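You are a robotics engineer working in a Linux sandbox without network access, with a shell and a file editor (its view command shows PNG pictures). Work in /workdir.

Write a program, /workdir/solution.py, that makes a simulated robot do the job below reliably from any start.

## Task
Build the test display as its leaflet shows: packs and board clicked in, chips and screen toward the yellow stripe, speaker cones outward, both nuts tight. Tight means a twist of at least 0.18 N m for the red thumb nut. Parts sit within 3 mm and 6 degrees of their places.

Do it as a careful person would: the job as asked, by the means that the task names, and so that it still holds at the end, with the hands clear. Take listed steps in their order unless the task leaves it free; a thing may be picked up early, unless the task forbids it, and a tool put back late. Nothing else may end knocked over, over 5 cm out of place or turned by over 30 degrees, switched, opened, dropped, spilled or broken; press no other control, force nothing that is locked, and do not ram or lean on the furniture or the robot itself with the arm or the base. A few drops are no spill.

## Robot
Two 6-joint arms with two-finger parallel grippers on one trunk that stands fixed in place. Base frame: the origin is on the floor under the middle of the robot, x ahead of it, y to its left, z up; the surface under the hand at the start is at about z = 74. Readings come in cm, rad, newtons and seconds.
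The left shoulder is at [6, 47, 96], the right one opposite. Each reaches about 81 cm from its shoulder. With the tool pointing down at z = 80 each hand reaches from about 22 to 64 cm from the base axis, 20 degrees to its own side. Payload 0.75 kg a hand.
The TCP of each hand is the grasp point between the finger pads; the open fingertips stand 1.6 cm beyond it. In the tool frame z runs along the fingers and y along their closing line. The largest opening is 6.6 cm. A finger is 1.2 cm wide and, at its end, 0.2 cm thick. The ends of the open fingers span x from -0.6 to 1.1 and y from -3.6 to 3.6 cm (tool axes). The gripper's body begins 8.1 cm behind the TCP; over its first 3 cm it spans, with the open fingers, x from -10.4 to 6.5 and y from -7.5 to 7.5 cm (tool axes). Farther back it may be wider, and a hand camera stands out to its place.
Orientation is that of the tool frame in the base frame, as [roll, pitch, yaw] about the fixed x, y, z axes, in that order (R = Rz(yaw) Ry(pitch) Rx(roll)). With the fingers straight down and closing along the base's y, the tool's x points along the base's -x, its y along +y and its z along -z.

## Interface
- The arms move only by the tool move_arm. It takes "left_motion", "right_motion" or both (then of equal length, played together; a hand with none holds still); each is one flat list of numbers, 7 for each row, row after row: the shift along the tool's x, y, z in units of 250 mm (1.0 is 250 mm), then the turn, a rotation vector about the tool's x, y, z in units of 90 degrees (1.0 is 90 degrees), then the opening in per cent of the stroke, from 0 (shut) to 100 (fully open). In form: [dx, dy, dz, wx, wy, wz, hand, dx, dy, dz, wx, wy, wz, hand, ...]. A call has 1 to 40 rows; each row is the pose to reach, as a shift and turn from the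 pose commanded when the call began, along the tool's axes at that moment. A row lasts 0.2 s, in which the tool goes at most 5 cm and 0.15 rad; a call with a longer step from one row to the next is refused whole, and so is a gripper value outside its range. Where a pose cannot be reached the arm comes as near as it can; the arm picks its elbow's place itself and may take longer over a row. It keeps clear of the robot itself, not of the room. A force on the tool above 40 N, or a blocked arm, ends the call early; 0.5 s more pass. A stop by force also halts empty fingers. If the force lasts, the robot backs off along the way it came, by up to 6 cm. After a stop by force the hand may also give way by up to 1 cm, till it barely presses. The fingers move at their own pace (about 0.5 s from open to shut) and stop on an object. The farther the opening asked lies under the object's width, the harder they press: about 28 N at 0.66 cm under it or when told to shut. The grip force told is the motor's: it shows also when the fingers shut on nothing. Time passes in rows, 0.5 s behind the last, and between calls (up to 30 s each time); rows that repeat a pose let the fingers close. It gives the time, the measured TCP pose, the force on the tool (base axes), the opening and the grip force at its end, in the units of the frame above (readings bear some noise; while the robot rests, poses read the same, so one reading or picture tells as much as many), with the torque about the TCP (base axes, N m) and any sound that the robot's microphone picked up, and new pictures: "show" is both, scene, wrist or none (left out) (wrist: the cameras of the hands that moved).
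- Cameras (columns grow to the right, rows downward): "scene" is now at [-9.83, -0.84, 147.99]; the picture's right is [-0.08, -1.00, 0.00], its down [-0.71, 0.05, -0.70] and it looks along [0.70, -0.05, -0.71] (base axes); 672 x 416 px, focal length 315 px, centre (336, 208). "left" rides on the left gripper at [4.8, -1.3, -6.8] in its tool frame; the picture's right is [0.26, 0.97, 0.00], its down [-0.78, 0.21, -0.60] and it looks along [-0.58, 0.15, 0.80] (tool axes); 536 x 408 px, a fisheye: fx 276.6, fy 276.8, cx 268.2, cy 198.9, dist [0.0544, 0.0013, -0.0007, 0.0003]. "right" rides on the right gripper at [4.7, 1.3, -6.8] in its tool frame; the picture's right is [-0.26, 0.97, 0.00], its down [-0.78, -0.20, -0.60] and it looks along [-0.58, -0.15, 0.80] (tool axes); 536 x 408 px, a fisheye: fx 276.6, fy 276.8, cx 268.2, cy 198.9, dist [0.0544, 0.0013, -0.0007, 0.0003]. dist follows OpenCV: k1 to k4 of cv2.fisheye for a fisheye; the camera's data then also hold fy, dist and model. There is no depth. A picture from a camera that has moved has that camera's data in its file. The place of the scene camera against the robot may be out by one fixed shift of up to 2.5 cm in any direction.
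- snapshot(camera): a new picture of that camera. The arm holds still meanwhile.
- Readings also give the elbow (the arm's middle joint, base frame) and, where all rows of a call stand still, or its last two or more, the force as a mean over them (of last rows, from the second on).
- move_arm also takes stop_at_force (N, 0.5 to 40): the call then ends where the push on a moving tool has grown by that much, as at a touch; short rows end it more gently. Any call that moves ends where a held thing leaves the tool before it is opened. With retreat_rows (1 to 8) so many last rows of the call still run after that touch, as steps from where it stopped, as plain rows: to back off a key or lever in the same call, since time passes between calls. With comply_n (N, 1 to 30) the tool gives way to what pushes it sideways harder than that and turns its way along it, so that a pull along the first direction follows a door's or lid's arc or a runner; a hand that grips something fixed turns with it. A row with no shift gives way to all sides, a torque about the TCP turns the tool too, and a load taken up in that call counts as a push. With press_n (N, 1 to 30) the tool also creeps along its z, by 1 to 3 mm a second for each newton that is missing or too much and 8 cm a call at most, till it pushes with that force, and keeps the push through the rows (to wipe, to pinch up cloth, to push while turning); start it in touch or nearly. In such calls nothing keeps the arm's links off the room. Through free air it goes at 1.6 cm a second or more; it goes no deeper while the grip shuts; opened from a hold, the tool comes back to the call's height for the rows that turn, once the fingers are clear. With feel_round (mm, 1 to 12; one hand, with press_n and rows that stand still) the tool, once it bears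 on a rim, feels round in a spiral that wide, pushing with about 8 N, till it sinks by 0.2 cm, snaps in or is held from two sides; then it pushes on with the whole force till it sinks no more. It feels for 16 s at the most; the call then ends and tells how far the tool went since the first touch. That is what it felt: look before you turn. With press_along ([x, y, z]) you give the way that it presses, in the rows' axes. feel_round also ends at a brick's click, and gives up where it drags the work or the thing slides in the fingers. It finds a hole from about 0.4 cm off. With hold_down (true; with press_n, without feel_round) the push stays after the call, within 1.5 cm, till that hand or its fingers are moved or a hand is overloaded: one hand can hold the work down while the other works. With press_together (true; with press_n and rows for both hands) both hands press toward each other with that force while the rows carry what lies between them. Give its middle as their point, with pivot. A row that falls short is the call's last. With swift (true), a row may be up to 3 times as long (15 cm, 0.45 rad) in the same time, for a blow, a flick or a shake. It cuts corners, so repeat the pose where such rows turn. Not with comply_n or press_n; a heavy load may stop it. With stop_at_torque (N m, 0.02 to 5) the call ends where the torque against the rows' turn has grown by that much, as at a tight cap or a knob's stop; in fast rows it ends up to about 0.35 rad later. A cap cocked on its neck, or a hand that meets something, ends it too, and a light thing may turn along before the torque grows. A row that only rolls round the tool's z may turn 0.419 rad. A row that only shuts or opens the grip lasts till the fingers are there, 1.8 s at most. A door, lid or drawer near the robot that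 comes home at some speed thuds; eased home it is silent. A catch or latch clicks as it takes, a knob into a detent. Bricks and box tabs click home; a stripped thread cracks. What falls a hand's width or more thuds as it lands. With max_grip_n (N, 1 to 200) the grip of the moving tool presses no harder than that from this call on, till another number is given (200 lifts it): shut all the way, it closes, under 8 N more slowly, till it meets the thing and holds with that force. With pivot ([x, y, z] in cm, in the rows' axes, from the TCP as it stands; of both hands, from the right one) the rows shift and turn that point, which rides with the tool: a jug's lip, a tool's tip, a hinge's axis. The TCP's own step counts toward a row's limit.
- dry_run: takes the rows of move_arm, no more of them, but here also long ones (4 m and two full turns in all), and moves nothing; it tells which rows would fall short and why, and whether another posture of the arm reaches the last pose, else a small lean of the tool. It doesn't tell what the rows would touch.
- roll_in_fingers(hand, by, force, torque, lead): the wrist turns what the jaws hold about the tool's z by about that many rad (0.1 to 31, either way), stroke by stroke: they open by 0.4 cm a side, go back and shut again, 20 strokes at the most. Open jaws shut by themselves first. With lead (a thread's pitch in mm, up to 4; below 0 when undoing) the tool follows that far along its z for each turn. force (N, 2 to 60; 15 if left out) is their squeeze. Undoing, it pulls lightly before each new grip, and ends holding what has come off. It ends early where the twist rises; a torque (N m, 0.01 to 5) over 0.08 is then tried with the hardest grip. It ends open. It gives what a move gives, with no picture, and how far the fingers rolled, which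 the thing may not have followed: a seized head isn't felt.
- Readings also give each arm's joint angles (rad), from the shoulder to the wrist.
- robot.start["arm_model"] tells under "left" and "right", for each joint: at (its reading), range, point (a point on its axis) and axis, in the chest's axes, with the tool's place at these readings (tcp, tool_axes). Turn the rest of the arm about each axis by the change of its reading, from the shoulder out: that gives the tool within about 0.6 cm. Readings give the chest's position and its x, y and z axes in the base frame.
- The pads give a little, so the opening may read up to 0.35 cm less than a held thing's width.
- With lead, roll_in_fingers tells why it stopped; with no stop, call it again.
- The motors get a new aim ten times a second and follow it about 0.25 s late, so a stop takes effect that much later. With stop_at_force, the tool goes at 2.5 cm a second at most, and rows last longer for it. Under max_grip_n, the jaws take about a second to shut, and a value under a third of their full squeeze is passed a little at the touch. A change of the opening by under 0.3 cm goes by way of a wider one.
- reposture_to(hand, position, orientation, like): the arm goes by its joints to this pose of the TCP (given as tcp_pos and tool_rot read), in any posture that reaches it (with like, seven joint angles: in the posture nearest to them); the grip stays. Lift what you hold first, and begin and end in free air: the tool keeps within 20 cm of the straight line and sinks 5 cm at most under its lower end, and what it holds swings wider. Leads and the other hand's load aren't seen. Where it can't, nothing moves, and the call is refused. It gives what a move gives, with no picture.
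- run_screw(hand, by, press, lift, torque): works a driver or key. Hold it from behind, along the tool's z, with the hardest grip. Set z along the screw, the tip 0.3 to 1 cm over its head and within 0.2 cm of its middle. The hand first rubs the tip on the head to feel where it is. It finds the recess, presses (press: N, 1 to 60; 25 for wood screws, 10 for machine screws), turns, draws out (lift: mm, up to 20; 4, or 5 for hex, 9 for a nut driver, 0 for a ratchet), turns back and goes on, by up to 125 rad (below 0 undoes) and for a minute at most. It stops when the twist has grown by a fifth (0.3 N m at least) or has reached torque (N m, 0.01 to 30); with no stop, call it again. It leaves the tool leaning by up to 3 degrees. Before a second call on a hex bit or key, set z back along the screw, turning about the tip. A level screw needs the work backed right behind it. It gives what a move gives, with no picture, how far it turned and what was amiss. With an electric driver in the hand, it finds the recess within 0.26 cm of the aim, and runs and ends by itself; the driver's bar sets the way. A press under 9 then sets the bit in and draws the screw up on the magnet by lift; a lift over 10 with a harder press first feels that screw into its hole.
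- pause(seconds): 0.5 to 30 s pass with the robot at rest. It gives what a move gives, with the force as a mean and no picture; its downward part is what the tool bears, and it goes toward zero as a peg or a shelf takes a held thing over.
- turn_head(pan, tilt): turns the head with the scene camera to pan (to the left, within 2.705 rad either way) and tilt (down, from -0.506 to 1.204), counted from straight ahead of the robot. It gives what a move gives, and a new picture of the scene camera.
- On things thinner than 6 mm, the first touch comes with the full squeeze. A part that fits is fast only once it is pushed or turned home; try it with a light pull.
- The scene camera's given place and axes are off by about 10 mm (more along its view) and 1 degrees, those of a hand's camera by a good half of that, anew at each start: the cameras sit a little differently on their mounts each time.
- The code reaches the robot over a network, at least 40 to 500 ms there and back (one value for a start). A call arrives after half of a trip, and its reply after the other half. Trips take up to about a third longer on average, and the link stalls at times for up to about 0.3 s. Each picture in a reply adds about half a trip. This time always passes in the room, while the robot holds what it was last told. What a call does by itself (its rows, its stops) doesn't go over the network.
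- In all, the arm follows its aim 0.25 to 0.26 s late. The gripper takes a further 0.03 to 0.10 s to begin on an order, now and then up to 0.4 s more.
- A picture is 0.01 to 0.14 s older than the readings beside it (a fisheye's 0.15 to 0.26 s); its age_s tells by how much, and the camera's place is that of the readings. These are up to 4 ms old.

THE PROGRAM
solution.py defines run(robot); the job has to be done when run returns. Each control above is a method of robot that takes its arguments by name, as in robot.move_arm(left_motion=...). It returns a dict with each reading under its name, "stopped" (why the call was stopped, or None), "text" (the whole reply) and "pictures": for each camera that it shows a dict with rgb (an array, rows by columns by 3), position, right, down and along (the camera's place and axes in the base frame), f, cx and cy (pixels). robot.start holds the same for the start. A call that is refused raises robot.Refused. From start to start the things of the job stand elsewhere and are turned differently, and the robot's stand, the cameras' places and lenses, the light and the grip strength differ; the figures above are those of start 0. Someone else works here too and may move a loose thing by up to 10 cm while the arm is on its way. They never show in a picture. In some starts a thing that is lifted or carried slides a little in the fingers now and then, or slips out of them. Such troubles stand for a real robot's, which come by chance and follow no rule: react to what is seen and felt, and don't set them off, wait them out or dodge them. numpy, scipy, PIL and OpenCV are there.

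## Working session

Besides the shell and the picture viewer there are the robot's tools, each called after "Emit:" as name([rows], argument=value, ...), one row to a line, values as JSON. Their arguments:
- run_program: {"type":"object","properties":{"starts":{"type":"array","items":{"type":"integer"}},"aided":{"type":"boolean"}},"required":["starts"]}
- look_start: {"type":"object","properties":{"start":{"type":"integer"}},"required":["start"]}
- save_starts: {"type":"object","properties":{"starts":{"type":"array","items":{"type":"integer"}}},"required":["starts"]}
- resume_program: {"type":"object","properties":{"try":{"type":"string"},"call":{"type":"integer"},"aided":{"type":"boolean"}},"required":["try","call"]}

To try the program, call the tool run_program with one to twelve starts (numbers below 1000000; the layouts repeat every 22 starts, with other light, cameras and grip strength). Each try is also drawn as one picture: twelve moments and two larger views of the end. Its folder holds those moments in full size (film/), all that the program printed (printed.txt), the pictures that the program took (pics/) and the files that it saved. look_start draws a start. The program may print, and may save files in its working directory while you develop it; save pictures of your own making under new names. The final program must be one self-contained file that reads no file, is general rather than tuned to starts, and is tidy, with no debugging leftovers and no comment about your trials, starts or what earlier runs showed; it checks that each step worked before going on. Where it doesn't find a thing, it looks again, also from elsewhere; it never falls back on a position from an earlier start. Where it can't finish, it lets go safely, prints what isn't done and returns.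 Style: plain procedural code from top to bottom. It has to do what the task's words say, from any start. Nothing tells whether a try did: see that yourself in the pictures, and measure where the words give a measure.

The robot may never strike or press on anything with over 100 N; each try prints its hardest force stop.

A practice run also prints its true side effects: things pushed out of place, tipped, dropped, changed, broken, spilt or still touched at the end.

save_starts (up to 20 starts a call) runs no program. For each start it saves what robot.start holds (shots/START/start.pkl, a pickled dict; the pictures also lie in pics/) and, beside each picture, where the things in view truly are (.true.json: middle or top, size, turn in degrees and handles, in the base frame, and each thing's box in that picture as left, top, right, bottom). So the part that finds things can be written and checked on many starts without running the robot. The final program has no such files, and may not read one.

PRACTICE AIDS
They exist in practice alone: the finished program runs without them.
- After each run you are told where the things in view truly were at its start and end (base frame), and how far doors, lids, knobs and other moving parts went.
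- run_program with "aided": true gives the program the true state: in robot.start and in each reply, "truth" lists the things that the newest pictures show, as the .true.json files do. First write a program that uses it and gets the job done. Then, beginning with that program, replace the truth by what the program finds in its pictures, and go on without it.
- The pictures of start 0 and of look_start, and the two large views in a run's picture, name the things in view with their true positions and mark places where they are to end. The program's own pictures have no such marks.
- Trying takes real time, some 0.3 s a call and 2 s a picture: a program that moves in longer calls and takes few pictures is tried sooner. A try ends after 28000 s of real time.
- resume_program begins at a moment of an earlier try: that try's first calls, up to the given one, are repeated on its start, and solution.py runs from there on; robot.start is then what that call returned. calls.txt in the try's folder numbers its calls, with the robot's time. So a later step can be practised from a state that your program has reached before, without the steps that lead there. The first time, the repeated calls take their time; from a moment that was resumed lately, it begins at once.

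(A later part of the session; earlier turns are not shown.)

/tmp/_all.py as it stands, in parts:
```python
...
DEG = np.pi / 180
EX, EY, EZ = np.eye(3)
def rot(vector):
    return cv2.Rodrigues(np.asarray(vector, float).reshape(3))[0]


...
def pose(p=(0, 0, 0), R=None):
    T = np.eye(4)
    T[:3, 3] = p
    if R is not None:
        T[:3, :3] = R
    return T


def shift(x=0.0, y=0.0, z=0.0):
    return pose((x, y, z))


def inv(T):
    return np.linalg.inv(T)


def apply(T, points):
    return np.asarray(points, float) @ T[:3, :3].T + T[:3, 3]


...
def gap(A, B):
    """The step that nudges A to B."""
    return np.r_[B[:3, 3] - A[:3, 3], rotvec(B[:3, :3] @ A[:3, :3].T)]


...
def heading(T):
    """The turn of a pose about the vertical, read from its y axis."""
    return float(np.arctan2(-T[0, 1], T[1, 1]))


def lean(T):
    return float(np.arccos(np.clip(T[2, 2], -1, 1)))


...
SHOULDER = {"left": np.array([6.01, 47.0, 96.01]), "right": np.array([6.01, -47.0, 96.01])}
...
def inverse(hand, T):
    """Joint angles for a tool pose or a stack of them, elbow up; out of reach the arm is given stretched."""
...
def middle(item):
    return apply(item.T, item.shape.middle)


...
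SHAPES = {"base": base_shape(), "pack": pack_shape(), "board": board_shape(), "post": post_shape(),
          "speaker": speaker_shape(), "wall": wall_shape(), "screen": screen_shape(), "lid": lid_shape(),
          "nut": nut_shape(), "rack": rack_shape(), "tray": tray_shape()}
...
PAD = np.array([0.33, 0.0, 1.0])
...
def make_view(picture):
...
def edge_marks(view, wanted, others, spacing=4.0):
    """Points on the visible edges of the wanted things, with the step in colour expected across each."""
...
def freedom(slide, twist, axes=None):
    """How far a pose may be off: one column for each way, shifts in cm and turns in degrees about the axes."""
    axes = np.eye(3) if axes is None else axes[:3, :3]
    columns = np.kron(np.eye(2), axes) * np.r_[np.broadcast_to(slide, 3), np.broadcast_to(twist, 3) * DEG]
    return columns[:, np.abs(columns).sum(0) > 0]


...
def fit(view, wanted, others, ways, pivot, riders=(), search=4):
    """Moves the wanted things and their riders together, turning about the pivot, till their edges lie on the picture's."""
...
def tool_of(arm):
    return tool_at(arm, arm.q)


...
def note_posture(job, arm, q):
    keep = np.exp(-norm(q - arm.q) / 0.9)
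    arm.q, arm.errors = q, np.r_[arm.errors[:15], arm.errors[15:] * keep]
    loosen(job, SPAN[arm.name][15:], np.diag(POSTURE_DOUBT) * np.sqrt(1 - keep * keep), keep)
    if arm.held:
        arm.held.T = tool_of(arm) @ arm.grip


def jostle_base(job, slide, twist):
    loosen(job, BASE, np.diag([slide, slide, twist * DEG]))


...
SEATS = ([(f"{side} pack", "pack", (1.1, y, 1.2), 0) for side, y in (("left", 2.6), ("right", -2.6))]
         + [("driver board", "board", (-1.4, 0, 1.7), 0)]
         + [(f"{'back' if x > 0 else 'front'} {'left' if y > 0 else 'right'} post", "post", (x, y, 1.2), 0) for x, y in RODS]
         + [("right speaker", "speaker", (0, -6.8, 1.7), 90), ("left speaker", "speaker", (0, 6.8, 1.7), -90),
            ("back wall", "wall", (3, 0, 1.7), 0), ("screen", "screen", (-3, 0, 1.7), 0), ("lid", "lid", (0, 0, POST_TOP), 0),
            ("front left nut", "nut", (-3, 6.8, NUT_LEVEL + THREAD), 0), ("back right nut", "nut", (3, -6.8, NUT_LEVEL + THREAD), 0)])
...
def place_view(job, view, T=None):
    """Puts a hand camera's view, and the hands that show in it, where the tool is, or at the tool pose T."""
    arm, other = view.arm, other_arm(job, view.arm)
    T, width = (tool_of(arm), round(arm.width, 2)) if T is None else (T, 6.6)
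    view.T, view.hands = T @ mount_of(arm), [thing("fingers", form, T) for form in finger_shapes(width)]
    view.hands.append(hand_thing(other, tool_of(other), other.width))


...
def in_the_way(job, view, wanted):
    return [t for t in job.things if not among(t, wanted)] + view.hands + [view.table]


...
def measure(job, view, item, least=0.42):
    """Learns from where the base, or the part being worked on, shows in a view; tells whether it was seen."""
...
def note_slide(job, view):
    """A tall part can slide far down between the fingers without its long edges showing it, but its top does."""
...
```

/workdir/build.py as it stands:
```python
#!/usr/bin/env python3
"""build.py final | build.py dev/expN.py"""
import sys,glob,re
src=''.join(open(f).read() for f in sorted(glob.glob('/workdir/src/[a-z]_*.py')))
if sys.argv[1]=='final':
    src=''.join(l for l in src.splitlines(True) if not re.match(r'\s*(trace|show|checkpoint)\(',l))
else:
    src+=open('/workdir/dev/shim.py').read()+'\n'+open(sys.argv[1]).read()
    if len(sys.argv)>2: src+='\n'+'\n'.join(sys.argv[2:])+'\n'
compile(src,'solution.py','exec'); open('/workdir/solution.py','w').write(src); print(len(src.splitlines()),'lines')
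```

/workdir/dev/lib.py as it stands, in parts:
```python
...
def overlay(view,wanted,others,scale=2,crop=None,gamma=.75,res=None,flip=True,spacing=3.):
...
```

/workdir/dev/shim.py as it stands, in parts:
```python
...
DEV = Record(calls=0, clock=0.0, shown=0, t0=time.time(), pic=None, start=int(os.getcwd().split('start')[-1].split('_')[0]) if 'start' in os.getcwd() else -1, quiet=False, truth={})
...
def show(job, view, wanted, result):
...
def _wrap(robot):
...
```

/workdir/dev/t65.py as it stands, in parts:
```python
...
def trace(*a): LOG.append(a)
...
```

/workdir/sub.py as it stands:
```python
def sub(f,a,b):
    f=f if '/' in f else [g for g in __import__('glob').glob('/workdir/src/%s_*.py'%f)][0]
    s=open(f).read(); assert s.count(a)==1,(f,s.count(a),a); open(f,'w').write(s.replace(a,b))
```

```bash
cd /workdir && sed -n 1,57p dev/shim.py; ls dev/exp*.py; sed -n 1,30p dev/exp8.py
```

```text
# ======================= DEV SHIM =======================
import os, pickle, time, json, sys
np.set_printoptions(precision=2, suppress=True, linewidth=220)
DEV = Record(calls=0, clock=0.0, shown=0, t0=time.time(), pic=None, start=int(os.getcwd().split('start')[-1].split('_')[0]) if 'start' in os.getcwd() else -1, quiet=False, truth={})
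LIMIT = 2600
def fmt(a):
    if isinstance(a, (float, np.floating)): return '%.2f' % a
    if isinstance(a, np.ndarray): return '[' + ' '.join('%.2f' % x if abs(x) < 10 else '%.1f' % x for x in a.ravel()) + ']'
    return str(a)
def trace(*a):
    with open('trace.txt', 'a') as f: print('%d %.0fs' % (DEV.calls, DEV.clock), *[fmt(x) for x in a], file=f)
def show(job, view, wanted, result):
    if DEV.quiet: return
    os.makedirs('fits', exist_ok=True); DEV.shown += 1
    m = getattr(result, 'marks', None); px = np.zeros((0, 2)); q = np.zeros(0)
    if m is not None:
        F = np.array([i.T for i in wanted])[m.owner]; px = project(view, np.einsum('nij,nj->ni', F[:, :3, :3], m.local) + F[:, :3, 3]); q = result.quality
    name = 'fits/%04d_%04d_%s.pkl' % (DEV.calls, DEV.shown, wanted[0].name)
    pickle.dump(dict(px=px.astype(np.float32), q=q.astype(np.float32), score=result.score, count=result.count, T=view.T, pic=getattr(view, 'file', None), centre=project(view, apply(wanted[0].T, wanted[0].shape.middle)),
                     wanted=[(t.name, t.T) for t in wanted], arm=getattr(getattr(view, 'arm', None), 'name', 'scene'), widths={h: a.width for h, a in job.arms.items()}), open(name, 'wb'))
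_make_view = make_view
def make_view(picture):
    view = _make_view(picture); view.file = picture.get('file'); return view
def _wrap(robot):
    def method(name):
        def go(**kw):
            if DEV.clock > LIMIT: raise TimeoutError('dev limit')
            reply = getattr(robot, name)(**kw)
            DEV.calls += 1; DEV.clock = reply.get('clock', DEV.clock)
            for cam, p in reply.get('pictures', {}).items():
                os.makedirs('fits', exist_ok=True); p['file'] = os.path.abspath('fits/pic_%04d_%s.pkl' % (DEV.calls, cam)); pickle.dump(p, open(p['file'], 'wb'))
            if 'truth' in reply: DEV.truth = reply['truth']
            odd = {k: v for k, v in kw.items() if not k.endswith('_motion')}
            with open('log.txt', 'a') as f: f.write('#%d %s %s rows=%s\n%s\n' % (DEV.calls, name, odd, [len(v) // 7 for k, v in kw.items() if k.endswith('_motion')], reply['text']))
            if reply.get('stopped'): trace('STOPPED', reply['stopped'])
            for l in reply['text'].splitlines():
                if 'heard' in l or 'out of reach' in l: trace(l[:30], l[-90:] if len(l) > 120 else l[30:])
            return reply
        return go
    return Record(start=robot.start, Refused=robot.Refused, **{n: method(n) for n in 'move_arm snapshot dry_run roll_in_fingers reposture_to pause turn_head'.split()})
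def Corner(job, arm, seat, foot, corner):
    part = arm.held
    return ' '.join(fmt(x) for x in (off_seat(part, job.base.T @ seat, foot) * 10 * np.r_[corner, 1] - [0, 0, KINDS[part.name].drop * 10], gap(job.base.T @ seat, part.T)[3:] / DEG, arm.width))
def dump_job(job, path):
    robot, job.robot = job.robot, None; keep = [(t, t.shape) for t in job.things if t.name in SHAPES]
    for a in job.arms.values(): a.lens.rgb = np.broadcast_to(np.uint8(0), a.lens.rgb.shape[:2] + (1,)); a.lens.light = None
    for t, _ in keep: t.shape = None
    pickle.dump((job, DEV.calls), open(path, 'wb')); job.robot = robot
    for t, s in keep: t.shape = s
_take_view = take_view
def take_view(job, arm):
    view = _take_view(job, arm); dump_job(job, 'fits/job_%04d.pkl' % DEV.calls); return view
def checkpoint(job, label):
    dump_job(job, 'state_%04d.pkl' % DEV.calls)
dev/exp1.py
dev/exp2.py
dev/exp3.py
dev/exp4.py
dev/exp5.py
dev/exp6.py
dev/exp7.py
dev/exp8.py
STATES={74:'/workdir/runs/021_start74/state_0314.pkl',82:'/workdir/runs/021_start82/state_0426.pkl',63:'/workdir/runs/021_start63/state_0401.pkl'}
TRIALS=[(0,0,0),(0,0,0),(0,-.15,0),(0,.15,0),(0,0,.5),(0,0,-.5),(.12,0,0),(-.12,0,0),(0,-.25,0)]
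def run(robot):
    robot=_wrap(robot)
    try:
        job=restore(STATES[DEV.start],robot)
        label,name,point,yaw=[s for s in SEATS if s[0] not in job.seated][0]
        move=job.move=next_move(job,label,name,point,yaw); arm,kind,seat=move.arm,KINDS[name],move.goal.place
        take(job,move); corner=corner_for(job,arm,move.goal); bring(job,arm,seat@hover_pose(kind,corner))
        for dx,dy,da in TRIALS:
            s=seat@pose((dx*corner[0],dy*corner[1],0),rot(EZ*da*DEG*corner.prod()))
            done=enter_by_corner(job,arm,s,corner)
            if done: done=both_ends_in(job,arm,seat)
            jostle_base(job,.08,.5); trace('TRIAL',dx,dy,da,done,'base',job.base.T[:2,3],heading(job.base.T)/DEG); print(dx,dy,da,done)
            glide(job,arm,shift(z=kind.drop+1.2-off_seat(move.part,job.base.T@seat)[2])@tool_of(arm),step=.5)
    except Exception:
        import traceback; trace(traceback.format_exc()); print(traceback.format_exc()[-600:])
```

```bash
cd /workdir && cat > dev/exp9.py <<'E'
LIMIT=192; _run=run
def fit_in(job, view, wanted, ways, pivot, riders=(), search=4):
    others=in_the_way(job, view, wanted)
    result = fit(view, wanted, others, ways, pivot, riders, search)
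    if result.count: result.marks=edge_marks(view,wanted,others,3.0); result.quality=np.ones(len(result.marks.owner))
    show(job, view, wanted, result)
    return result
_ch=check_held
def check_held(job,arm,*a):
    r=_ch(job,arm,*a)
    trace('EST base',job.base.T[:3,3],heading(job.base.T)/DEG,'part',middle(arm.held),heading(arm.held.T)/DEG,lean(arm.held.T)/DEG,'errors',arm.errors[:6]/DEG,arm.errors[6:12],arm.errors[12:15]/DEG)
    for x in DEV.truth or []:
        if x['name'] in('battery pack','display base'): trace('TRUE',x['name'],x['centre'],x['yaw'],x.get('tilt'))
    return r
def run(robot):
    robot=_wrap(robot)
    try: _run(robot)
    except Exception:
        import traceback; trace(traceback.format_exc()); print(traceback.format_exc()[-200:])
E
python3 build.py dev/exp9.py
```

```text
2231 lines
```

Emit:
run_program(starts=[80], aided=true)

```text
start 80: the program ran to its end; ended at 194 s after 80 calls; force stops 0; side effects: none; picture: runs/026_start80/film.png
truly, at the start (base frame, cm): screen panel middle [31.3, 25.5, 78.6], turned -93.0 degrees; back wall middle [52.3, 24.4, 78.6], turned -93.0 degrees; display lid middle [50.9, 3.4, 76.7], turned -95.0 degrees; slotted post middle [47.6, -11.9, 78.8], turned -92.0 degrees; slotted post middle [47.7, -19.0, 78.9], turned -94.0 degrees; slotted post middle [53.1, -12.1, 78.8], turned -92.0 degrees; slotted post middle [52.9, -19.1, 78.8], turned -92.0 degrees; speaker plate middle [45.8, 28.8, 78.6], turned -93.0 degrees; speaker plate middle [45.4, 20.6, 78.6], turned -93.0 degrees; driver board middle [38.0, 25.1, 77.9], turned -93.0 degrees; battery pack middle [40.2, -11.6, 77.9], turned -92.0 degrees; red thumb nut middle [32.6, -13.5, 75.3], turned 103.0 degrees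; battery pack middle [43.8, -17.9, 77.7], turned 79.0 degrees; red thumb nut middle [32.9, -18.4, 75.3], turned 88.0 degrees; post board middle [42.5, -15.2, 75.2], turned -92.0 degrees; display base middle [35.5, 5.5, 79.8], turned -90.0 degrees
truly, at the end (base frame, cm): screen panel middle [31.3, 25.5, 78.6], turned -93.0 degrees; back wall middle [52.3, 24.4, 78.6], turned -93.0 degrees; display lid middle [50.9, 3.4, 76.7], turned -95.0 degrees; slotted post middle [47.6, -11.9, 78.8], turned -92.0 degrees; slotted post middle [47.6, -19.1, 78.9], turned -94.0 degrees; slotted post middle [53.1, -12.1, 78.8], turned -92.0 degrees; slotted post middle [52.9, -19.1, 78.8], turned -92.0 degrees; speaker plate middle [45.8, 28.8, 78.6], turned -93.0 degrees; speaker plate middle [45.4, 20.6, 78.6], turned -93.0 degrees; driver board middle [38.0, 25.1, 77.9], turned -93.0 degrees; battery pack middle [36.6, 8.1, 78.6], turned -89.0 degrees; red thumb nut middle [32.5, -13.6, 75.3], turned 104.0 degrees; battery pack middle [43.7, -18.0, 77.7], turned 79.0 degrees; red thumb nut middle [32.9, -18.5, 75.3], turned 88.0 degrees; post board middle [42.5, -15.3, 75.2], turned -92.0 degrees; lid rest middle [50.9, 3.4, 74.7], turned -95.0 degrees
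, name)(**arguments)
  File "solution.py", line 2157, in go
    if DEV.clock > LIMIT: raise TimeoutError('dev limit')
                          ^^^^^^^^^^^^^^^^^^^^^^^^^^^^^^^
TimeoutError: dev limit
```

```bash
cd /workdir && cp final_1245.py solution.py; cut -c1-230 runs/026_start80/trace.txt | head -130
```

```text
3 8s scene base 0.74 [37.6 5.77] -0.17
3 8s scene base 0.54 [37.6 5.81] 179.81
3 8s scene base 0.34 [43.1 26.3] -3.27
3 8s scene base 0.32 [47.1 29.3] 83.01
3 8s scene base 0.31 [49.7 26.0] 176.58
3 8s scene base 0.29 [47.0 28.5] -92.96
3 8s scene base 0.27 [43.1 26.4] 176.80
3 8s scene rack 0.49 [44.1 25.8] -3.63
3 8s scene rack 0.42 [37.1 26.2] 178.06
3 8s scene rack 0.39 [44.0 25.6] 177.23
3 8s scene tray 0.59 [44.4 -15.4] -1.89
3 8s scene tray 0.39 [44.4 -15.5] 178.56
3 8s scene tray 0.31 [57.8 7.82] 84.37
3 8s scene tray 0.28 [28.0 26.0] -6.05
3 8s scene lid 0.59 [53.4 3.65] -5.27
3 8s scene lid 0.58 [53.4 3.60] 174.57
5 23s mount left 0.86 184.50 [-5.08 -3.82 -0.75 0.33 0.53 -0.18]
5 23s measure base left 0.82 1192 [-35.5 -11.6 1.04 -3.15 2.68 3.39] 
7 28s mount left 0.79 184.50 [0.02 -0.00 -0.07 0.17 0.01 -0.01]
7 28s measure base left 0.81 1083 [0.01 0.79 -0.70 -0.17 0.19 -0.08] 
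9 32s measure base left 0.81 1288 [0.26 1.13 -0.26 0.00 0.08 0.19] 
11 36s measure base left 0.84 1266 [-1.21 0.44 0.02 0.08 0.20 -0.09] 
14 45s mount right 0.95 195.20 [-5.56 0.06 2.94 -0.19 0.09 0.26]
14 45s measure base right 0.80 1181 [7.40 -13.0 5.04 -2.37 -4.41 -0.24] 
16 50s mount right 0.83 195.55 [0.00 0.01 -0.01 -0.07 0.05 0.03]
16 50s measure base right 0.80 1144 [1.61 0.44 -0.24 -0.05 -0.30 -0.02] 
18 54s measure base right 0.78 1322 [-0.05 0.95 0.43 0.02 -0.12 0.03] 
20 58s measure base right 0.80 1341 [0.55 0.23 0.43 0.01 -0.06 0.02] 
20 58s SPOTS 10
22 63s measure tray right 0.58 609 [4.68 5.29 -0.06 0.18 -0.07 0.81] 
25 71s measure lid left 0.61 266 [-7.58 0.53 0.62 0.02 -0.21 1.08] 
27 75s measure rack left 0.72 1037 [-5.31 -8.77 -1.59 -0.04 0.05 1.30] 
36 93s loose pack 0.76 101.85 [44.7 -17.4 77.6] 41.07 -13.92
36 93s loose pack 0.66 70.54 [41.1 -10.9 77.8] 3.17 -2.48
36 93s loose nut 1.06 23.43 [33.9 -17.9 75.3] 2.90 -13.73
36 93s loose nut 1.03 23.46 [33.5 -13.0 75.2] 1.85 -149.71
36 93s CHECKPOINT surveyed real 104 cpu 25 rss ['191576']
36 93s plan pack 9.69 [('right', 21, 3.8, 1.0, 0.0), ('left', 0, 2.0, 0.0, 0)]
36 93s plan pack 5.64 [('right', 21, 2.0, 0.0, 0)]
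36 93s MOVE left pack pack right 21 True
38 109s measure pack right 0.70 181 [-1.35 -0.53 -2.07 -0.57 0.81 0.23] 
40 112s measure pack right 0.74 180 [-0.80 -0.96 0.14 -0.03 0.53 0.80] 
41 115s settle 0 [0.87 -0.81 -1.00] [-0.13 0.21 -0.03]
42 117s settle 0 [0.35 -0.19 -0.48] [-0.02 0.07 0.10]
43 119s gripped 1.92 [0.08 -0.35 0.13 0.20 0.21 0.03]
44 120s lifted 1.92
46 125s slide 0.73 [1.19 1.24 -8.15]
48 131s settle 0 [0.29 -0.54 -0.92] [-0.11 0.04 -0.50]
49 133s settle 1 [-0.12 0.71 0.47] [-0.06 -0.23 -0.04]
51 133s measure base left 0.77 755 [0.20 -0.36 -0.42 -0.13 0.01 0.15] 
51 133s measure base right 0.69 657 [0.14 -0.84 1.03 -0.19 -0.05 -0.05] 
51 133s slide 0.76 [-0.08 0.03 0.02]
51 133s measure pack left 0.81 86 [0.12 -3.40 1.43 -2.41 -0.17 -0.44] 
51 133s EST base [36.3 6.11 74.0] 0.52 part [37.0 8.48 79.8] 0.62 9.27 errors [-1.06 -0.07 -0.07 4.87 -0.38 -1.19] [1.07 -0.04 -0.04 -0.31 -0.42 0.34] [-0.13 -0.29 0.21]
51 133s TRUE battery pack [36.3, 7.9, 79.8] -90.00 10
51 133s TRUE battery pack [43.7, -18.0, 77.7] 79.00 42
51 133s TRUE display base [35.5, 5.5, 79.8] -90.00 0
51 133s hover 0 [-0.12 -2.90 1.13] grip [1.90 -0.07 -2.62 0.06 2.05 -0.01]
51 133s settle 0 [0.25 2.99 -0.85] [1.93 -0.23 0.28]
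52 136s settle 1 [-0.89 2.00 1.32] [0.72 0.07 0.46]
53 137s settle 2 [-0.61 0.47 1.23] [0.29 0.22 0.06]
53 137s hovering [-2.81 -2.03 3.77] [4.79 -9.17 -0.03] 1.92
54 140s touched [-2.41 -2.63 -1.03] [5.21 -9.01 -0.14] 1.92
55 143s drawn [-0.19 -0.52 -3.64] [4.96 -8.22 -0.20] 1.92
56 146s upright [-0.15 -0.07 -0.47] [0.40 0.01 -0.05] 1.92
57 149s sunk [-0.57 -1.59 -0.42] [0.72 -0.18 -0.34] 1.92
57 149s ATTEMPT pack 0 False
59 152s settle 0 [-0.16 -0.51 0.20] [-0.08 0.13 0.12]
61 152s measure base left 0.77 748 [0.24 -0.29 -0.31 -0.11 -0.03 0.09] 
61 152s measure base right 0.70 668 [-0.20 -0.55 -0.12 -0.15 0.03 -0.14] 
61 152s slide 0.71 [0.18 0.54 -1.69]
61 152s measure pack left 0.81 93 [0.45 -1.03 -0.37 -0.87 -0.28 -0.24] 
61 152s EST base [36.3 6.10 74.0] 0.55 part [37.1 8.72 79.8] 0.71 10.25 errors [-1.05 -0.12 -0.09 4.88 -0.33 -1.18] [1.08 -0.05 -0.10 -0.31 -0.42 0.34] [-0.14 -0.29 0.21]
61 152s TRUE battery pack [36.3, 8.2, 79.8] -90.00 11
61 152s TRUE battery pack [43.7, -18.0, 77.7] 79.00 42
61 152s TRUE display base [35.5, 5.5, 79.8] -90.00 0
61 152s hover 0 [0.33 0.32 0.01] grip [0.56 -0.09 -0.14 0.09 0.69 -0.01]
61 152s settle 0 [-0.32 -0.32 -0.09] [0.53 0.23 0.25]
61 152s hovering [-2.52 -2.82 5.09] [4.54 -9.19 -0.20] 1.92
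62 156s touched [-3.02 -2.12 0.17] [5.23 -8.83 0.03] 1.92
63 159s drawn [-0.54 1.66 -4.13] [4.56 -8.18 0.26] 1.92
64 162s upright [-0.00 2.03 -2.94] [-0.25 0.15 -0.01] 1.92
65 166s heard: snap 
65 166s sunk [-0.62 0.43 -4.05] [-0.12 -0.39 0.26] 1.92
66 167s pressed 8.00 [0.51 -0.54 0.97] [-0.29 -0.34 0.31] 1.92
67 169s ATTEMPT pack 0 True
70 173s measure base left 0.77 758 [0.28 -0.46 -0.14 -0.12 -0.08 -0.06] 
70 173s measure pack left 0.86 97 [2.08 -3.79 -1.05 -2.13 -1.37 0.12] 
71 173s measure base right 0.74 466 [-0.76 -0.29 -0.80 -0.01 0.03 -0.14] 
71 173s measure pack right 0.73 146 [-1.84 0.94 0.08 -0.03 1.30 0.00] 
71 173s RELEASED True [0.20 -0.76 -0.12 -1.27 -0.54 0.17] base [36.3 6.16] 0.49
72 178s CHECKPOINT left pack real 220 cpu 29 rss ['191576']
72 178s plan pack 9.68 [('right', 21, 3.8, 1.0, 0.0), ('left', 0, 2.0, 0.0, 0)]
72 178s MOVE right pack pack right 21 False
74 183s measure pack right 0.85 173 [1.99 2.06 -5.42 2.72 -0.60 2.67] 
76 187s measure pack right 0.93 281 [-0.98 -0.53 0.45 1.23 -0.60 1.86] 
77 189s settle 0 [-2.03 -0.91 -0.39] [-0.04 0.31 -0.04]
78 190s settle 1 [1.54 0.87 0.71] [0.40 -0.68 -0.07]
79 192s settle 2 [0.02 0.13 1.51] [0.10 -0.32 0.15]
80 194s settle 0 [-1.85 -0.01 -3.08] [-0.27 0.16 0.34]
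80 194s Traceback (most recent call last):
  File "solution.py", line 2229, in run
    try: _run(robot)
         ~~~~^^^^^^^
  File "solution.py", line 2125, in run
    build(job)
    ~~~~~^^^^^
  File "solution.py", line 2100, in build
    if label not in job.seated and not fill_seat(job, label, name, point, yaw):
                                       ~~~~~~~~~^^^^^^^^^^^^^^^^^^^^^^^^^^^^^^
  File "solution.py", line 2075, in fill_seat
    if carry_out(job, move) and move.last:
       ~~~~~~~~~^^^^^^^^^^^
  File "solution.py", line 2035, in carry_out
    take(job, move)
    ~~~~^^^^^^^^^^^
  File "solution.py", line 1629, in take
    require(settle(job, arm, above(0), tolerance=0.12, height=0.15), f"the hand does not get round the {part.name}")
            ~~~~~~^^^^^^^^^^^^^^^^^^^^^^^^^^^^^^^^^^^^^^^^^^^^^^^^^
  File "solution.py", line 909, in settle
    follow(job, arm, [arm.aim + wanted * 0.45, arm.aim + wanted * 0.9], hold=1)
    ~~~~~~^^^^^^^^^^^^^^^^^^^^^^^^^^^^^^^^^^^^^^^^^^^^^^^^^^^^^^^^^^^^^^^^^^^^^
  File "solution.py", line 851, in follow
    reply = order(job, "move_arm", **{arm.name + "_motion": [float(v) for v in rows]}, **options)
  File "solution.py", line 814, in order
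    reply = getattr(job.robot, name)(**arguments)
  File "solution.py", line 2157, in go
    if DEV.clock > LIMIT: raise TimeoutError('dev limit')
                          ^^^^^^^^^^^^^^^^^^^^^^^^^^^^^^^
TimeoutError: dev limit
```

```bash
cd /workdir && cat > dev/t66.py <<'E'
exec(open('/workdir/dev/lib.py').read())
import json,copy
def trace(*a): pass
def load(f):
    p=json.load(open(f[:-4]+'.json')); p['rgb']=cv2.imread(f)[...,::-1].copy(); return p
def fresh():
    job,_=pickle.load(open('runs/026_start80/fits/job_0051.pkl','rb'))
    for t in job.things: t.shape=SHAPES.get(t.name,t.shape)
    return job
d='runs/025_start80/pics/'; ims=[]
for a,b in ((64,65),(76,77),(86,87),(99,100),(111,112),(122,123),(139,140),(142,143)):
    job=fresh(); views={}
    for hand,k in (('left',a),('right',b)):
        v=make_view(load(d+'%03d_%s.png'%(k,hand))); arm=job.arms[hand]; v.arm=arm; views[hand]=v
        note_posture(job,arm,inverse(hand,v.T@inv(arm.mount)))
    arm=job.arms['right']; part=arm.held; g0=arm.grip.copy(); jostle_base(job,.2,1); job.part=None
    for v in views.values(): place_view(job,v); measure(job,v,job.base)
    best=[]
    for drop in (-.8,-.4,0,.4,.8):
      for piv in (-6,0,6):
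        T0=tool_of(arm)@pose(PAD,rot(EY*piv*DEG))@pose(-PAD)@g0; part.T=shift(z=-drop)@T0; sc=[]
        ways=freedom([.25,.02,.25],[.3,3,.3],tool_of(arm))
        for hand in('right','left','right'):
            v=views[hand]; place_view(job,v); sc.append(fit_in(job,v,[part],ways*(1 if len(sc)<2 else .2),apply(tool_of(arm),PAD),search=2).score)
        best.append((sc[1]+sc[2],sc,part.T))
    best.sort(key=lambda b:-b[0]); seat=job.base.T@pose(SEATS[0][2]); seat=seat if seat[0,0]*best[0][2][0,0]>0 else seat@pose(R=rot(EZ*np.pi))
    for s,sc,T in best[:3]:
        part.T=T; sg=np.sign(seat[0,0]); foot=np.array([-1,-1.9,0])*sg
        print(a,np.round(sc,2),'foot off',(apply(T,foot)-apply(seat,foot))*10,'rot',gap(seat,T)[3:]/DEG,'grip vs 026',gap(g0,inv(tool_of(arm))@T)*[10,10,10,57,57,57])
    part.T=best[0][2]
    if a in(64,111,139):
        ims.append(np.hstack([overlay(views['left'],[part],in_the_way(job,views['left'],[part]),5,(middle(part),(500,500))),overlay(views['right'],[part],in_the_way(job,views['right'],[part]),2,(middle(part),(500,500)))]))
cv2.imwrite('v/m.png',np.hstack([np.vstack(ims[:2]),np.vstack([ims[2],ims[2]*0])]))
E
timeout 200 python3 dev/t66.py
```

```text
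64 [0.72 0.83 0.7 ] foot off [4.93 4.51 9.32] rot [ 5.21 -9.98 -0.23] grip vs 026 [-3.85 -1.01 -6.42  1.05 -0.12 -0.42]
64 [0.7  0.84 0.69] foot off [4.86 4.49 9.36] rot [ 5.24 -9.96 -0.44] grip vs 026 [-3.83 -1.02 -6.48  1.11 -0.14 -0.22]
64 [0.71 0.83 0.7 ] foot off [4.96 4.51 9.29] rot [ 5.2  -9.99 -0.14] grip vs 026 [-3.86 -1.   -6.38  1.02 -0.12 -0.52]
76 [0.71 0.84 0.7 ] foot off [3.47 7.63 9.72] rot [ 6.93 -9.89 -0.03] grip vs 026 [-3.89 -0.91 -6.35  0.94 -0.21 -0.36]
76 [0.71 0.84 0.7 ] foot off [3.46 7.59 9.76] rot [ 6.86 -9.88 -0.02] grip vs 026 [-3.87 -0.9  -6.38  0.92 -0.14 -0.37]
76 [0.71 0.85 0.69] foot off [3.43 7.64 9.74] rot [ 6.96 -9.86 -0.18] grip vs 026 [-3.89 -0.92 -6.38  0.97 -0.23 -0.21]
86 [0.71 0.83 0.7 ] foot off [ 2.77  8.79 10.14] rot [ 7.2  -9.27  0.18] grip vs 026 [-3.91 -0.79 -6.4   0.82 -0.31 -0.16]
86 [0.72 0.83 0.7 ] foot off [ 2.79  8.8  10.13] rot [ 7.21 -9.28  0.22] grip vs 026 [-3.92 -0.79 -6.39  0.81 -0.33 -0.21]
86 [0.72 0.83 0.7 ] foot off [ 2.77  8.76 10.17] rot [ 7.14 -9.27  0.18] grip vs 026 [-3.89 -0.79 -6.42  0.81 -0.25 -0.17]
99 [0.72 0.8  0.71] foot off [1.25 7.81 9.97] rot [ 7.5  -9.33 -0.01] grip vs 026 [-3.89 -0.66 -6.37  0.74 -0.28 -0.14]
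99 [0.72 0.8  0.71] foot off [1.25 7.79 9.98] rot [ 7.46 -9.32 -0.  ] grip vs 026 [-3.88 -0.65 -6.37  0.72 -0.24 -0.15]
99 [0.72 0.8  0.71] foot off [1.24 7.78 9.99] rot [ 7.42 -9.3  -0.  ] grip vs 026 [-3.87 -0.64 -6.37  0.7  -0.2  -0.14]
111 [0.72 0.8  0.64] foot off [ 5.34  8.97 10.97] rot [ 6.94 -9.37  0.2 ] grip vs 026 [-3.88 -0.81 -6.21  0.73  0.18  0.08]
111 [0.72 0.81 0.64] foot off [ 5.3   8.95 11.03] rot [ 6.93 -9.33  0.1 ] grip vs 026 [-3.87 -0.81 -6.27  0.73  0.2   0.19]
111 [0.72 0.8  0.64] foot off [ 5.33  8.96 10.99] rot [ 6.91 -9.35  0.19] grip vs 026 [-3.87 -0.8  -6.22  0.71  0.21  0.09]
122 [0.72 0.78 0.71] foot off [-0.61  7.27 10.3 ] rot [ 7.28 -9.03  0.15] grip vs 026 [-3.94 -0.51 -6.33  0.58 -0.36  0.02]
122 [0.67 0.78 0.72] foot off [-0.55  7.29 10.25] rot [ 7.31 -9.07  0.33] grip vs 026 [-3.97 -0.51 -6.27  0.54 -0.4  -0.16]
122 [0.73 0.78 0.71] foot off [-0.61  7.26 10.31] rot [ 7.28 -9.03  0.15] grip vs 026 [-3.93 -0.51 -6.34  0.58 -0.36  0.02]
139 [0.72 0.82 0.69] foot off [ 1.19 14.75 10.06] rot [15.01 -8.2   0.58] grip vs 026 [-9.61 -0.43 -5.6   0.46 -7.85  0.16]
139 [0.72 0.81 0.69] foot off [ 1.19 14.74 10.07] rot [14.99 -8.2   0.56] grip vs 026 [-9.6  -0.44 -5.61  0.47 -7.83  0.18]
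139 [0.7  0.81 0.7 ] foot off [ 1.17 14.79 10.05] rot [15.15 -8.18  0.66] grip vs 026 [-9.66 -0.39 -5.62  0.42 -7.99  0.1 ]
142 [0.72 0.8  0.72] foot off [ 1.06 12.83 12.2 ] rot [11.7  -8.99  0.57] grip vs 026 [-9.38 -0.36 -5.91  0.4  -7.52  0.14]
142 [0.72 0.8  0.72] foot off [ 1.07 12.82 12.2 ] rot [11.67 -8.99  0.62] grip vs 026 [-9.38 -0.35 -5.89  0.38 -7.5   0.1 ]
142 [0.72 0.8  0.71] foot off [ 1.07 12.84 12.19] rot [11.67 -8.99  0.58] grip vs 026 [-9.38 -0.37 -5.89  0.4  -7.5   0.13]
```

```bash
cd /workdir && cat > dev/t67.py <<'E'
exec(open('/workdir/dev/lib.py').read())
import re
def trace(*a): pass
def view_of(d,k,job):
    f=glob.glob(d+'/fits/pic_%04d_*.pkl'%k)[0]; v=make_view(pickle.load(open(f,'rb'))); v.arm=job.arms[f.split('_')[-1][:-4]]; return v
for d in sys.argv[1:]:
    L=open(d+'/trace.txt').read().splitlines(); name=None
    for i,l in enumerate(L):
        w=l.split()
        if len(w)>2 and w[2]=='MOVE': name=w[-4]
        if len(w)>2 and w[2]=='hover' : k=int(w[0])
        if len(w)>2 and w[2]=='upright' and name=='pack':
            up=[float(x) for x in re.findall(r'-?\d+\.\d+',l)[:3]]; ok=next(m for m in L[i:] if 'ATTEMPT' in m).split()[-1]
            job,_=pickle.load(open(d+'/fits/job_%04d.pkl'%k,'rb'))
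            for t in job.things: t.shape=SHAPES.get(t.name,t.shape)
            arm=[a for a in job.arms.values() if a.held][0]; p=arm.held; wat,own=view_of(d,k-1,job),view_of(d,k,job)
            for v in(wat,own): place_view(job,v); measure(job,v,job.base)
            place_view(job,own); note_slide(job,own); place_view(job,wat); measure(job,wat,p,.38); T1=inv(job.base.T)@p.T
            place_view(job,own); s=measure(job,own,p,.38); T2=inv(job.base.T)@p.T
            c=np.sign((SHOULDER[arm.name]-p.T[:3,3])[:2])
            print(d[9:],k,arm.name[0],ok,'upright',up,'change',((T2-T1)[:2,3]*c*10).round(1),'dz %.1f'%((T2-T1)[2,3]*10),(gap(T1,T2)[3:]/DEG).round(1),s,flush=True)
E
(timeout 100 python3 dev/t67.py runs/026_start80 runs/024_start{95,96,104,106,64} runs/021_start{61,76,82,69} > /tmp/a.txt 2>&1 & timeout 100 python3 dev/t67.py runs/024_start{65,66,67,68,72,75} runs/021_start{92,74,63,78,71} > /tmp/b.txt 2>&1; wait); cat /tmp/a.txt /tmp/b.txt
```

```text
start80 51 r False upright [-0.15, -0.07, -0.47] change [-0.1 -2.2] dz -0.7 [ 2.  -0.1  0.3] True
start80 61 r True upright [-0.0, 2.03, -2.94] change [ 0.  -2.6] dz -0.3 [ 2.2 -0.   0.3] True
start95 73 l True upright [-0.45, 1.71, -3.78] change [-0.  -2.7] dz -0.1 [-1.4 -0.  -0.1] True
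start95 150 r False upright [-0.7, -2.52, 0.25] change [-0.5 -0.6] dz -1.5 [ 1.1 -0.2  0.1] True
start95 162 r True upright [-0.32, 1.98, -2.67] change [-0.5 -1.8] dz -1.6 [ 2.1 -0.1  0.3] True
start96 54 r True upright [0.57, 1.52, -2.94] change [-0.1 -1.4] dz -0.6 [ 0.9 -0.1  0.1] True
start96 109 r True upright [-0.11, 0.37, -2.72] change [-0.3 -1.4] dz -1.5 [-0.5 -0.1 -0.1] True
start104 52 r True upright [0.21, 0.08, -2.61] change [-0.3 -0.7] dz -1.1 [-0.1 -0.3 -0.1] True
start104 104 r True upright [-0.5, 0.73, -4.18] change [-0.  -1.2] dz -0.9 [0.2 0.2 0.1] True
start106 50 r True upright [-0.15, 1.18, -2.94] change [-0.2 -1.8] dz -0.8 [ 1.6 -0.1  0.3] True
start106 148 r True upright [-0.39, 0.42, -4.56] change [-0.1 -2. ] dz -0.5 [ 2.7 -0.1  0.4] True
start64 50 r True upright [-0.6, 2.04, -3.35] change [ 0.1 -2.5] dz -0.9 [1.5 0.2 0.3] True
start64 76 r True upright [-0.02, 1.15, -2.91] change [-0.1 -1.4] dz -1.4 [0.4 0.3 0.1] True
start61 77 r True upright [-0.07, -0.1, -2.97] change [-0.1 -0.9] dz -0.9 [ 0.9 -0.1  0.1] True
start61 127 r False upright [-1.07, -1.0, 0.14] change [-0.3 -1.4] dz -1.5 [ 0.7 -0.1  0. ] True
start61 136 r True upright [0.0, 0.91, -3.15] change [-0.2 -1.5] dz -1.4 [0.6 0.  0. ] True
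start76 50 r True upright [-0.89, 1.96, -3.61] change [ 0.4 -2.5] dz 0.0 [1.5 0.4 0.3] True
start76 79 r True upright [-0.75, 0.11, -2.65] change [-0.5 -0.2] dz -1.5 [ 0.4 -0.   0. ] True
start82 53 r True upright [-0.38, 0.51, -3.19] change [-0.3 -1.2] dz -0.5 [ 0.3 -0.4 -0. ] True
start82 105 r True upright [-0.51, 0.35, -4.64] change [ 0.  -1.4] dz -0.6 [1.1 0.1 0.2] True
start69 52 r True upright [0.02, 0.58, -3.98] change [ 0.1 -1.4] dz -1.1 [0.9 0.3 0.2] True
start69 154 r False upright [-0.89, -0.62, 0.89] change [-0.2 -1.1] dz -1.2 [ 0.2 -0.1  0.1] True
start69 165 r True upright [-0.14, 0.84, -2.94] change [-0.2 -1.3] dz -1.2 [ 0.7 -0.   0.1] True
start65 53 l True upright [-0.44, 0.77, -3.78] change [-0.4  0.8] dz -1.6 [1.  0.1 0.2] True
start65 79 l True upright [-0.32, 0.38, -4.3] change [-0.1 -1.1] dz -0.5 [-0.4 -0.3  0.1] True
start66 57 l True upright [-0.01, 0.33, -3.63] change [-0.1  0.4] dz -1.2 [1.4 0.  0.4] True
start66 121 l True upright [-0.19, 0.95, -3.28] change [-0.  -1.5] dz -0.7 [-0.  -0.1 -0. ] True
start67 52 r True upright [0.02, 2.23, -3.49] change [-0.  -2.9] dz -0.4 [ 2.3 -0.   0.4] True
start67 81 r False upright [-0.81, -0.36, -0.32] change [ 0.1 -2.4] dz -0.4 [2.3 0.2 0.4] True
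start67 91 r True upright [-0.55, 3.02, -4.85] change [ 0.4 -3.1] dz 0.8 [2.  0.3 0.3] True
start68 50 r True upright [-0.16, 2.34, -2.8] change [ 0.1 -2.8] dz -0.5 [2.1 0.2 0.4] True
start68 77 r True upright [-0.52, 2.87, -3.59] change [ 0.4 -3.3] dz 0.2 [2.4 0.3 0.4] True
start72 53 r True upright [-0.48, -0.46, -4.15] change [-0.1 -1.1] dz -0.7 [0.5 0.1 0.2] True
start72 109 l False upright [-0.7, 0.14, -0.36] change [-0.1 -3.6] dz -0.9 [-3.8  0.  -0.6] True
start72 118 l True upright [-1.04, 2.04, -2.89] change [-0.  -4.1] dz -0.6 [-4.5  0.  -0.7] True
start75 51 r True upright [0.24, -0.25, -3.26] change [-0.2 -0.5] dz -1.3 [ 0.7 -0.2  0.1] True
start92 73 l True upright [-0.01, 0.65, -4.09] change [-0.1 -1. ] dz -1.1 [-0.1 -0.   0.1] True
start92 127 l False upright [-0.26, 0.49, -3.94] change [-0.4 -1.3] dz -0.6 [-0.8 -0.5 -0.1] True
start92 141 l True upright [-0.34, 1.67, -3.73] change [ 0.1 -2. ] dz 0.1 [-0.7 -0.  -0.1] True
start74 51 r True upright [0.32, 2.14, -5.11] change [-0.2 -3.2] dz 0.2 [ 1.7 -0.3  0.3] True
start74 104 r True upright [-0.13, 1.05, -3.2] change [-0.1 -1.2] dz -0.5 [ 0.2 -0.2  0.1] True
start63 77 l True upright [0.11, 1.62, -4.61] change [ 0.  -2.9] dz -0.6 [-1.5  0.1 -0.1] True
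start63 131 r False upright [-0.13, -1.27, -0.62] change [-0.2 -2.7] dz -1.0 [ 2.2 -0.2  0.2] True
start63 143 r True upright [0.04, 2.37, -3.22] change [-0.2 -3.3] dz -0.9 [ 2.7 -0.1  0.3] True
start78 50 r True upright [0.01, -0.23, -3.93] change [-0.5  0.5] dz -1.3 [-0.7 -0.5 -0.2] True
start78 149 r True upright [0.51, 0.38, -2.57] change [-0.1 -1.3] dz -1.0 [ 1.2 -0.1  0.1] True
start71 52 r True upright [-0.04, 0.66, -4.51] change [-0.4  0.5] dz -1.3 [-0.8 -0.3 -0.1] True
start71 102 r True upright [0.29, 1.28, -3.07] change [-0.1 -1.8] dz -1.4 [0.7 0.1 0. ] True
```

```bash
cd /workdir && cat > dev/t68.py <<'E'
exec(open('/workdir/dev/lib.py').read())
import re
def trace(*a): pass
def view_of(d,k,job):
    f=glob.glob(d+'/fits/pic_%04d_*.pkl'%k)[0]; v=make_view(pickle.load(open(f,'rb'))); v.arm=job.arms[f.split('_')[-1][:-4]]; return v
for d in sys.argv[1:]:
    L=open(d+'/trace.txt').read().splitlines(); name=None; k=None
    for i,l in enumerate(L):
        w=l.split()
        if len(w)>2 and w[2]=='MOVE': name=w[-4]
        if len(w)>2 and w[2]=='hover' : k=int(w[0])
        if len(w)>2 and k and ((w[2]=='upright' and name!='pack') or (w[2]=='slid' and name=='post')):
            up=[float(x) for x in re.findall(r'-?\d+\.\d+',l)[:3]]; ok=next(m for m in L[i:] if 'ATTEMPT' in m).split()[-1]
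            job,_=pickle.load(open(d+'/fits/job_%04d.pkl'%k,'rb'))
            for t in job.things: t.shape=SHAPES.get(t.name,t.shape)
            arm=[a for a in job.arms.values() if a.held][0]; p=arm.held; wat,own=view_of(d,k-1,job),view_of(d,k,job)
            for v in(wat,own): place_view(job,v); measure(job,v,job.base)
            if name=='post': place_view(job,own); note_slide(job,own)
            place_view(job,wat); measure(job,wat,p,.38); T1=p.T
            place_view(job,own); s=measure(job,own,p,.38); T2=p.T
            c=np.sign((SHOULDER[arm.name]-p.T[:3,3])@T1[:3,:2]) if name!='post' else 1
            ch=(inv(T1)@T2)[:3,3]*10
            print(name,d[9:],k,arm.name[0],ok,*up,*(ch[:2]*c).round(1),ch[2].round(1),s,flush=True); k=None
E
(timeout 100 python3 dev/t68.py runs/024_start{95,96,104,106,64} > /tmp/a.txt 2>&1 & timeout 100 python3 dev/t68.py runs/024_start{65,66,67,68,72} > /tmp/b.txt 2>&1; wait); cat /tmp/a.txt /tmp/b.txt > /tmp/c.txt; python3 - <<'E'
import numpy as np
R=[l.split() for l in open('/tmp/c.txt')]
for n in('board','speaker','wall','screen','post'):
    r=[x for x in R if x[0]==n]; a=np.array([[float(v) for v in x[5:11]] for x in r]); ok=np.array([x[4]=='True' for x in r]); seen=np.mean([x[11]=='True' for x in r])
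    g=a[ok]
    print(n,len(r),'seen %.2f'%seen,'res xy',g[:,:2].mean(0).round(2),g[:,:2].std(0).round(2),'with own',(g[:,:2]+g[:,3:5]).mean(0).round(2),(g[:,:2]+g[:,3:5]).std(0).round(2),'dz',g[:,5].mean().round(2),g[:,5].std().round(2),'fails',a[~ok][:,3:].tolist())
E
grep -v "^\(board\|speaker\|wall\|screen\|post\)" /tmp/c.txt | head
```

```text
board 12 seen 0.58 res xy [0.64 0.01] [0.45 0.6 ] with own [ 0.7 -0.1] [0.46 0.52] dz 0.12 0.12 fails [[-0.0, -0.2, 0.1], [0.0, -0.3, 0.2]]
speaker 24 seen 1.00 res xy [1.35 1.15] [0.34 0.7 ] with own [1.36 1.29] [0.38 0.66] dz 0.03 0.25 fails [[-0.1, -0.3, 0.2]]
wall 11 seen 1.00 res xy [1.39 1.25] [0.38 0.64] with own [1.44 1.15] [0.39 0.64] dz 0.19 0.21 fails [[0.0, 0.0, 0.0]]
screen 12 seen 1.00 res xy [1.58 0.75] [0.77 1.  ] with own [1.55 0.61] [0.8  0.98] dz 0.11 0.43 fails [[-0.1, -0.0, -0.2], [0.0, -0.0, -0.0]]
post 41 seen 1.00 res xy [ 0.25 -0.04] [1.15 0.96] with own [ 0.43 -0.06] [1.28 0.88] dz -0.06 0.48 fails [[2.4, 0.6, 1.2]]
```

```bash
cd /workdir && cat > /tmp/e4.py <<'E'
from sub import sub
sub('k', '(arm.held.name in ("nut", "lid") and measure', '(arm.held.name in ("pack", "lid", "nut") and measure')
E
PYTHONPATH=/workdir python3 /tmp/e4.py; sed -e "s/w\[2\]=='upright' and name=='pack'/w[2]=='set' and name=='pack'/" -e "s/ok=next(m for m in L\[i:\] if 'ATTEMPT' in m).split()\[-1\]/ok=next(m for m in L[i:] if 'RELEASED' in m).split('RELEASED')[1][:46]/" -e "s/print(d\[9:\],k,arm.name\[0\],ok,'upright',up,/print(d[9:],k,arm.name[0],'lean %.0f tool %.0f'%(lean(p.T)\/DEG,lean(tool_of(arm)@pose(R=DOWN))\/DEG),ok,up,/" -e "s/\[:2,3\]\*c\*10/[:2,3]*10/" dev/t67.py > dev/t69.py; (timeout 100 python3 dev/t69.py runs/024_start{95,96,104,106,64} runs/021_start{61,76,82,69} > /tmp/a.txt 2>&1 & timeout 100 python3 dev/t69.py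 runs/024_start{65,66,67,68,72,75} runs/021_start{92,74,63,78,71} > /tmp/b.txt 2>&1; wait); cat /tmp/a.txt /tmp/b.txt | cut -c1-200
```

```text
start95 50 r lean 0 tool 0  True [-0.75 0.49 -1.12 -0.18 -0.63 -0.42] bas [0.23, -0.96, 0.03] change [0.3 0.2] dz -1.2 [0.1 0.1 0. ] True
start95 102 r lean 91 tool 0  True [-1.28 -0.26 -0.52 -2.32 -0.49 0.27] bas [0.61, -0.41, -0.88] change [-0.  0.] dz -0.3 [-0.1 -0.7  0. ] True
start95 129 r lean 2 tool 60  True [-0.62 0.13 -1.03 0.14 0.21 -0.32] base  [-1.15, 0.63, -0.82] change [-1.2  2.1] dz 0.0 [2.6 1.5 0.1] True
start96 83 r lean 0 tool 0  True [-0.25 0.43 -0.84 -0.46 -0.97 0.04] base [0.48, 1.28, 0.24] change [ 0.3 -0.2] dz -1.3 [-0.4  0.8  0.1] True
start104 81 r lean 0 tool 0  True [0.59 -0.83 -0.58 -0.30 -1.00 0.26] base [-0.62, 1.03, 0.08] change [ 0.3 -0.1] dz -0.9 [-0.   0.   0.1] True
start106 100 r lean 91 tool 0  True [-1.28 -0.70 -1.56 -0.73 -0.17 -0.20] ba [1.66, -1.12, 0.9] change [-0.1  0.4] dz -0.5 [-1.2 -0.1 -0.1] True
start106 125 r lean 1 tool 50  True [-1.13 0.27 -1.39 -1.41 -0.62 0.10] base [0.2, 0.39, -0.61] change [-1.3  2.1] dz 0.6 [1.6 0.9 0. ] True
start61 54 r lean 2 tool 32  True [-1.45 0.10 -1.56 -0.20 0.21 0.66] base  [-0.43, 0.98, -0.98] change [-1.1  2.1] dz 0.2 [2.3 1.3 0.1] True
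start61 105 r lean 0 tool 42  True [-1.07 -1.20 -1.75 0.26 0.07 -0.68] base [-0.71, 1.05, -0.81] change [-1.3  1.8] dz -0.2 [ 2.2  1.4 -0. ] True
start82 83 r lean 1 tool 1  True [-1.06 -0.24 -0.93 -0.26 -1.36 -0.20] ba [0.23, -0.52, -1.17] change [-1.4  0. ] dz 0.1 [0.  1.4 0. ] True
start69 105 r lean 91 tool 0  True [0.27 0.00 -1.29 -0.46 -0.01 -0.02] base [-0.24, 0.19, 0.2] change [-0.   0.6] dz -0.4 [-1.3 -0.2 -0.1] True
start69 131 r lean 0 tool 53  True [-0.32 -0.45 -1.32 -1.95 -0.23 -0.29] ba [-0.06, 0.42, -0.29] change [-0.6  0.6] dz 0.0 [ 0.7  0.6 -0. ] True
start66 91 r lean 1 tool 3  True [0.49 3.79 -0.82 0.12 0.24 -0.47] base [ [-0.4, -0.58, -0.83] change [-0.2  4.1] dz 0.9 [ 2.7  0.2 -0.1] True
start72 79 r lean 0 tool 21  True [-1.58 -0.07 -0.83 0.63 -0.50 0.06] base [1.93, -1.29, -0.07] change [0.7 1.3] dz -0.5 [ 2.2 -1.4 -0. ] True
start75 78 r lean 1 tool 0  True [0.16 -0.80 -1.18 -0.66 -0.93 0.13] base [0.53, -0.23, -0.49] change [0.4 0. ] dz -0.7 [-0.3  0.9  0.1] True
start92 50 r lean 1 tool 7  True [0.92 1.56 -1.15 0.32 -0.62 -0.20] base  [-0.35, -0.45, -0.3] change [0.8 0.7] dz -0.6 [ 1.4 -1.6 -0. ] True
start92 104 r lean 0 tool 14  True [1.26 0.07 -0.97 0.32 -0.71 -0.02] base  [-0.32, 0.57, 0.43] change [0.7 0.6] dz -1.0 [ 1.5 -1.7 -0. ] True
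start74 81 r lean 0 tool 0  True [0.10 0.91 -1.18 -0.18 -0.91 -0.19] base [0.32, 0.69, 0.28] change [0.1 0.1] dz -1.0 [-0.3  1.1  0. ] True
start63 54 r lean 0 tool 1  True [0.50 -0.22 -0.67 -0.28 -0.84 -0.10] bas [-0.39, 0.25, -0.48] change [0.9 1. ] dz -0.6 [ 1.1 -1.   0. ] True
start63 105 r lean 0 tool 7  True [-3.12 0.12 -0.95 0.58 0.30 0.69] base [ [-0.59, -2.25, -0.35] change [-0.3  1.2] dz -0.5 [2.  0.4 0. ] True
start78 102 r lean 90 tool 0  True [0.10 -0.92 -1.48 -0.73 0.10 0.10] base  [1.18, -0.02, 1.29] change [-0.1  0.5] dz -0.3 [-1.  -0.2  0. ] True
start78 128 r lean 1 tool 52  True [-1.67 0.49 -1.15 -0.75 -0.27 0.29] base [-0.72, 1.15, -0.48] change [-1.   1.9] dz 0.7 [1.1 0.7 0. ] True
start71 79 r lean 0 tool 0  True [0.09 0.52 -0.71 0.14 0.03 -0.06] base [ [-0.86, -0.06, -0.62] change [-0.4  1.8] dz -0.1 [1.  0.2 0. ] True
```

```bash
cd /workdir && python3 build.py final && diff final_1245.py solution.py; cp solution.py final_1340.py
```

```text
2093 lines
1675c1675
<     return (arm.held.name in ("nut", "lid") and measure(job, own, arm.held, 0.38)) or seen
---
>     return (arm.held.name in ("pack", "lid", "nut") and measure(job, own, arm.held, 0.38)) or seen
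```

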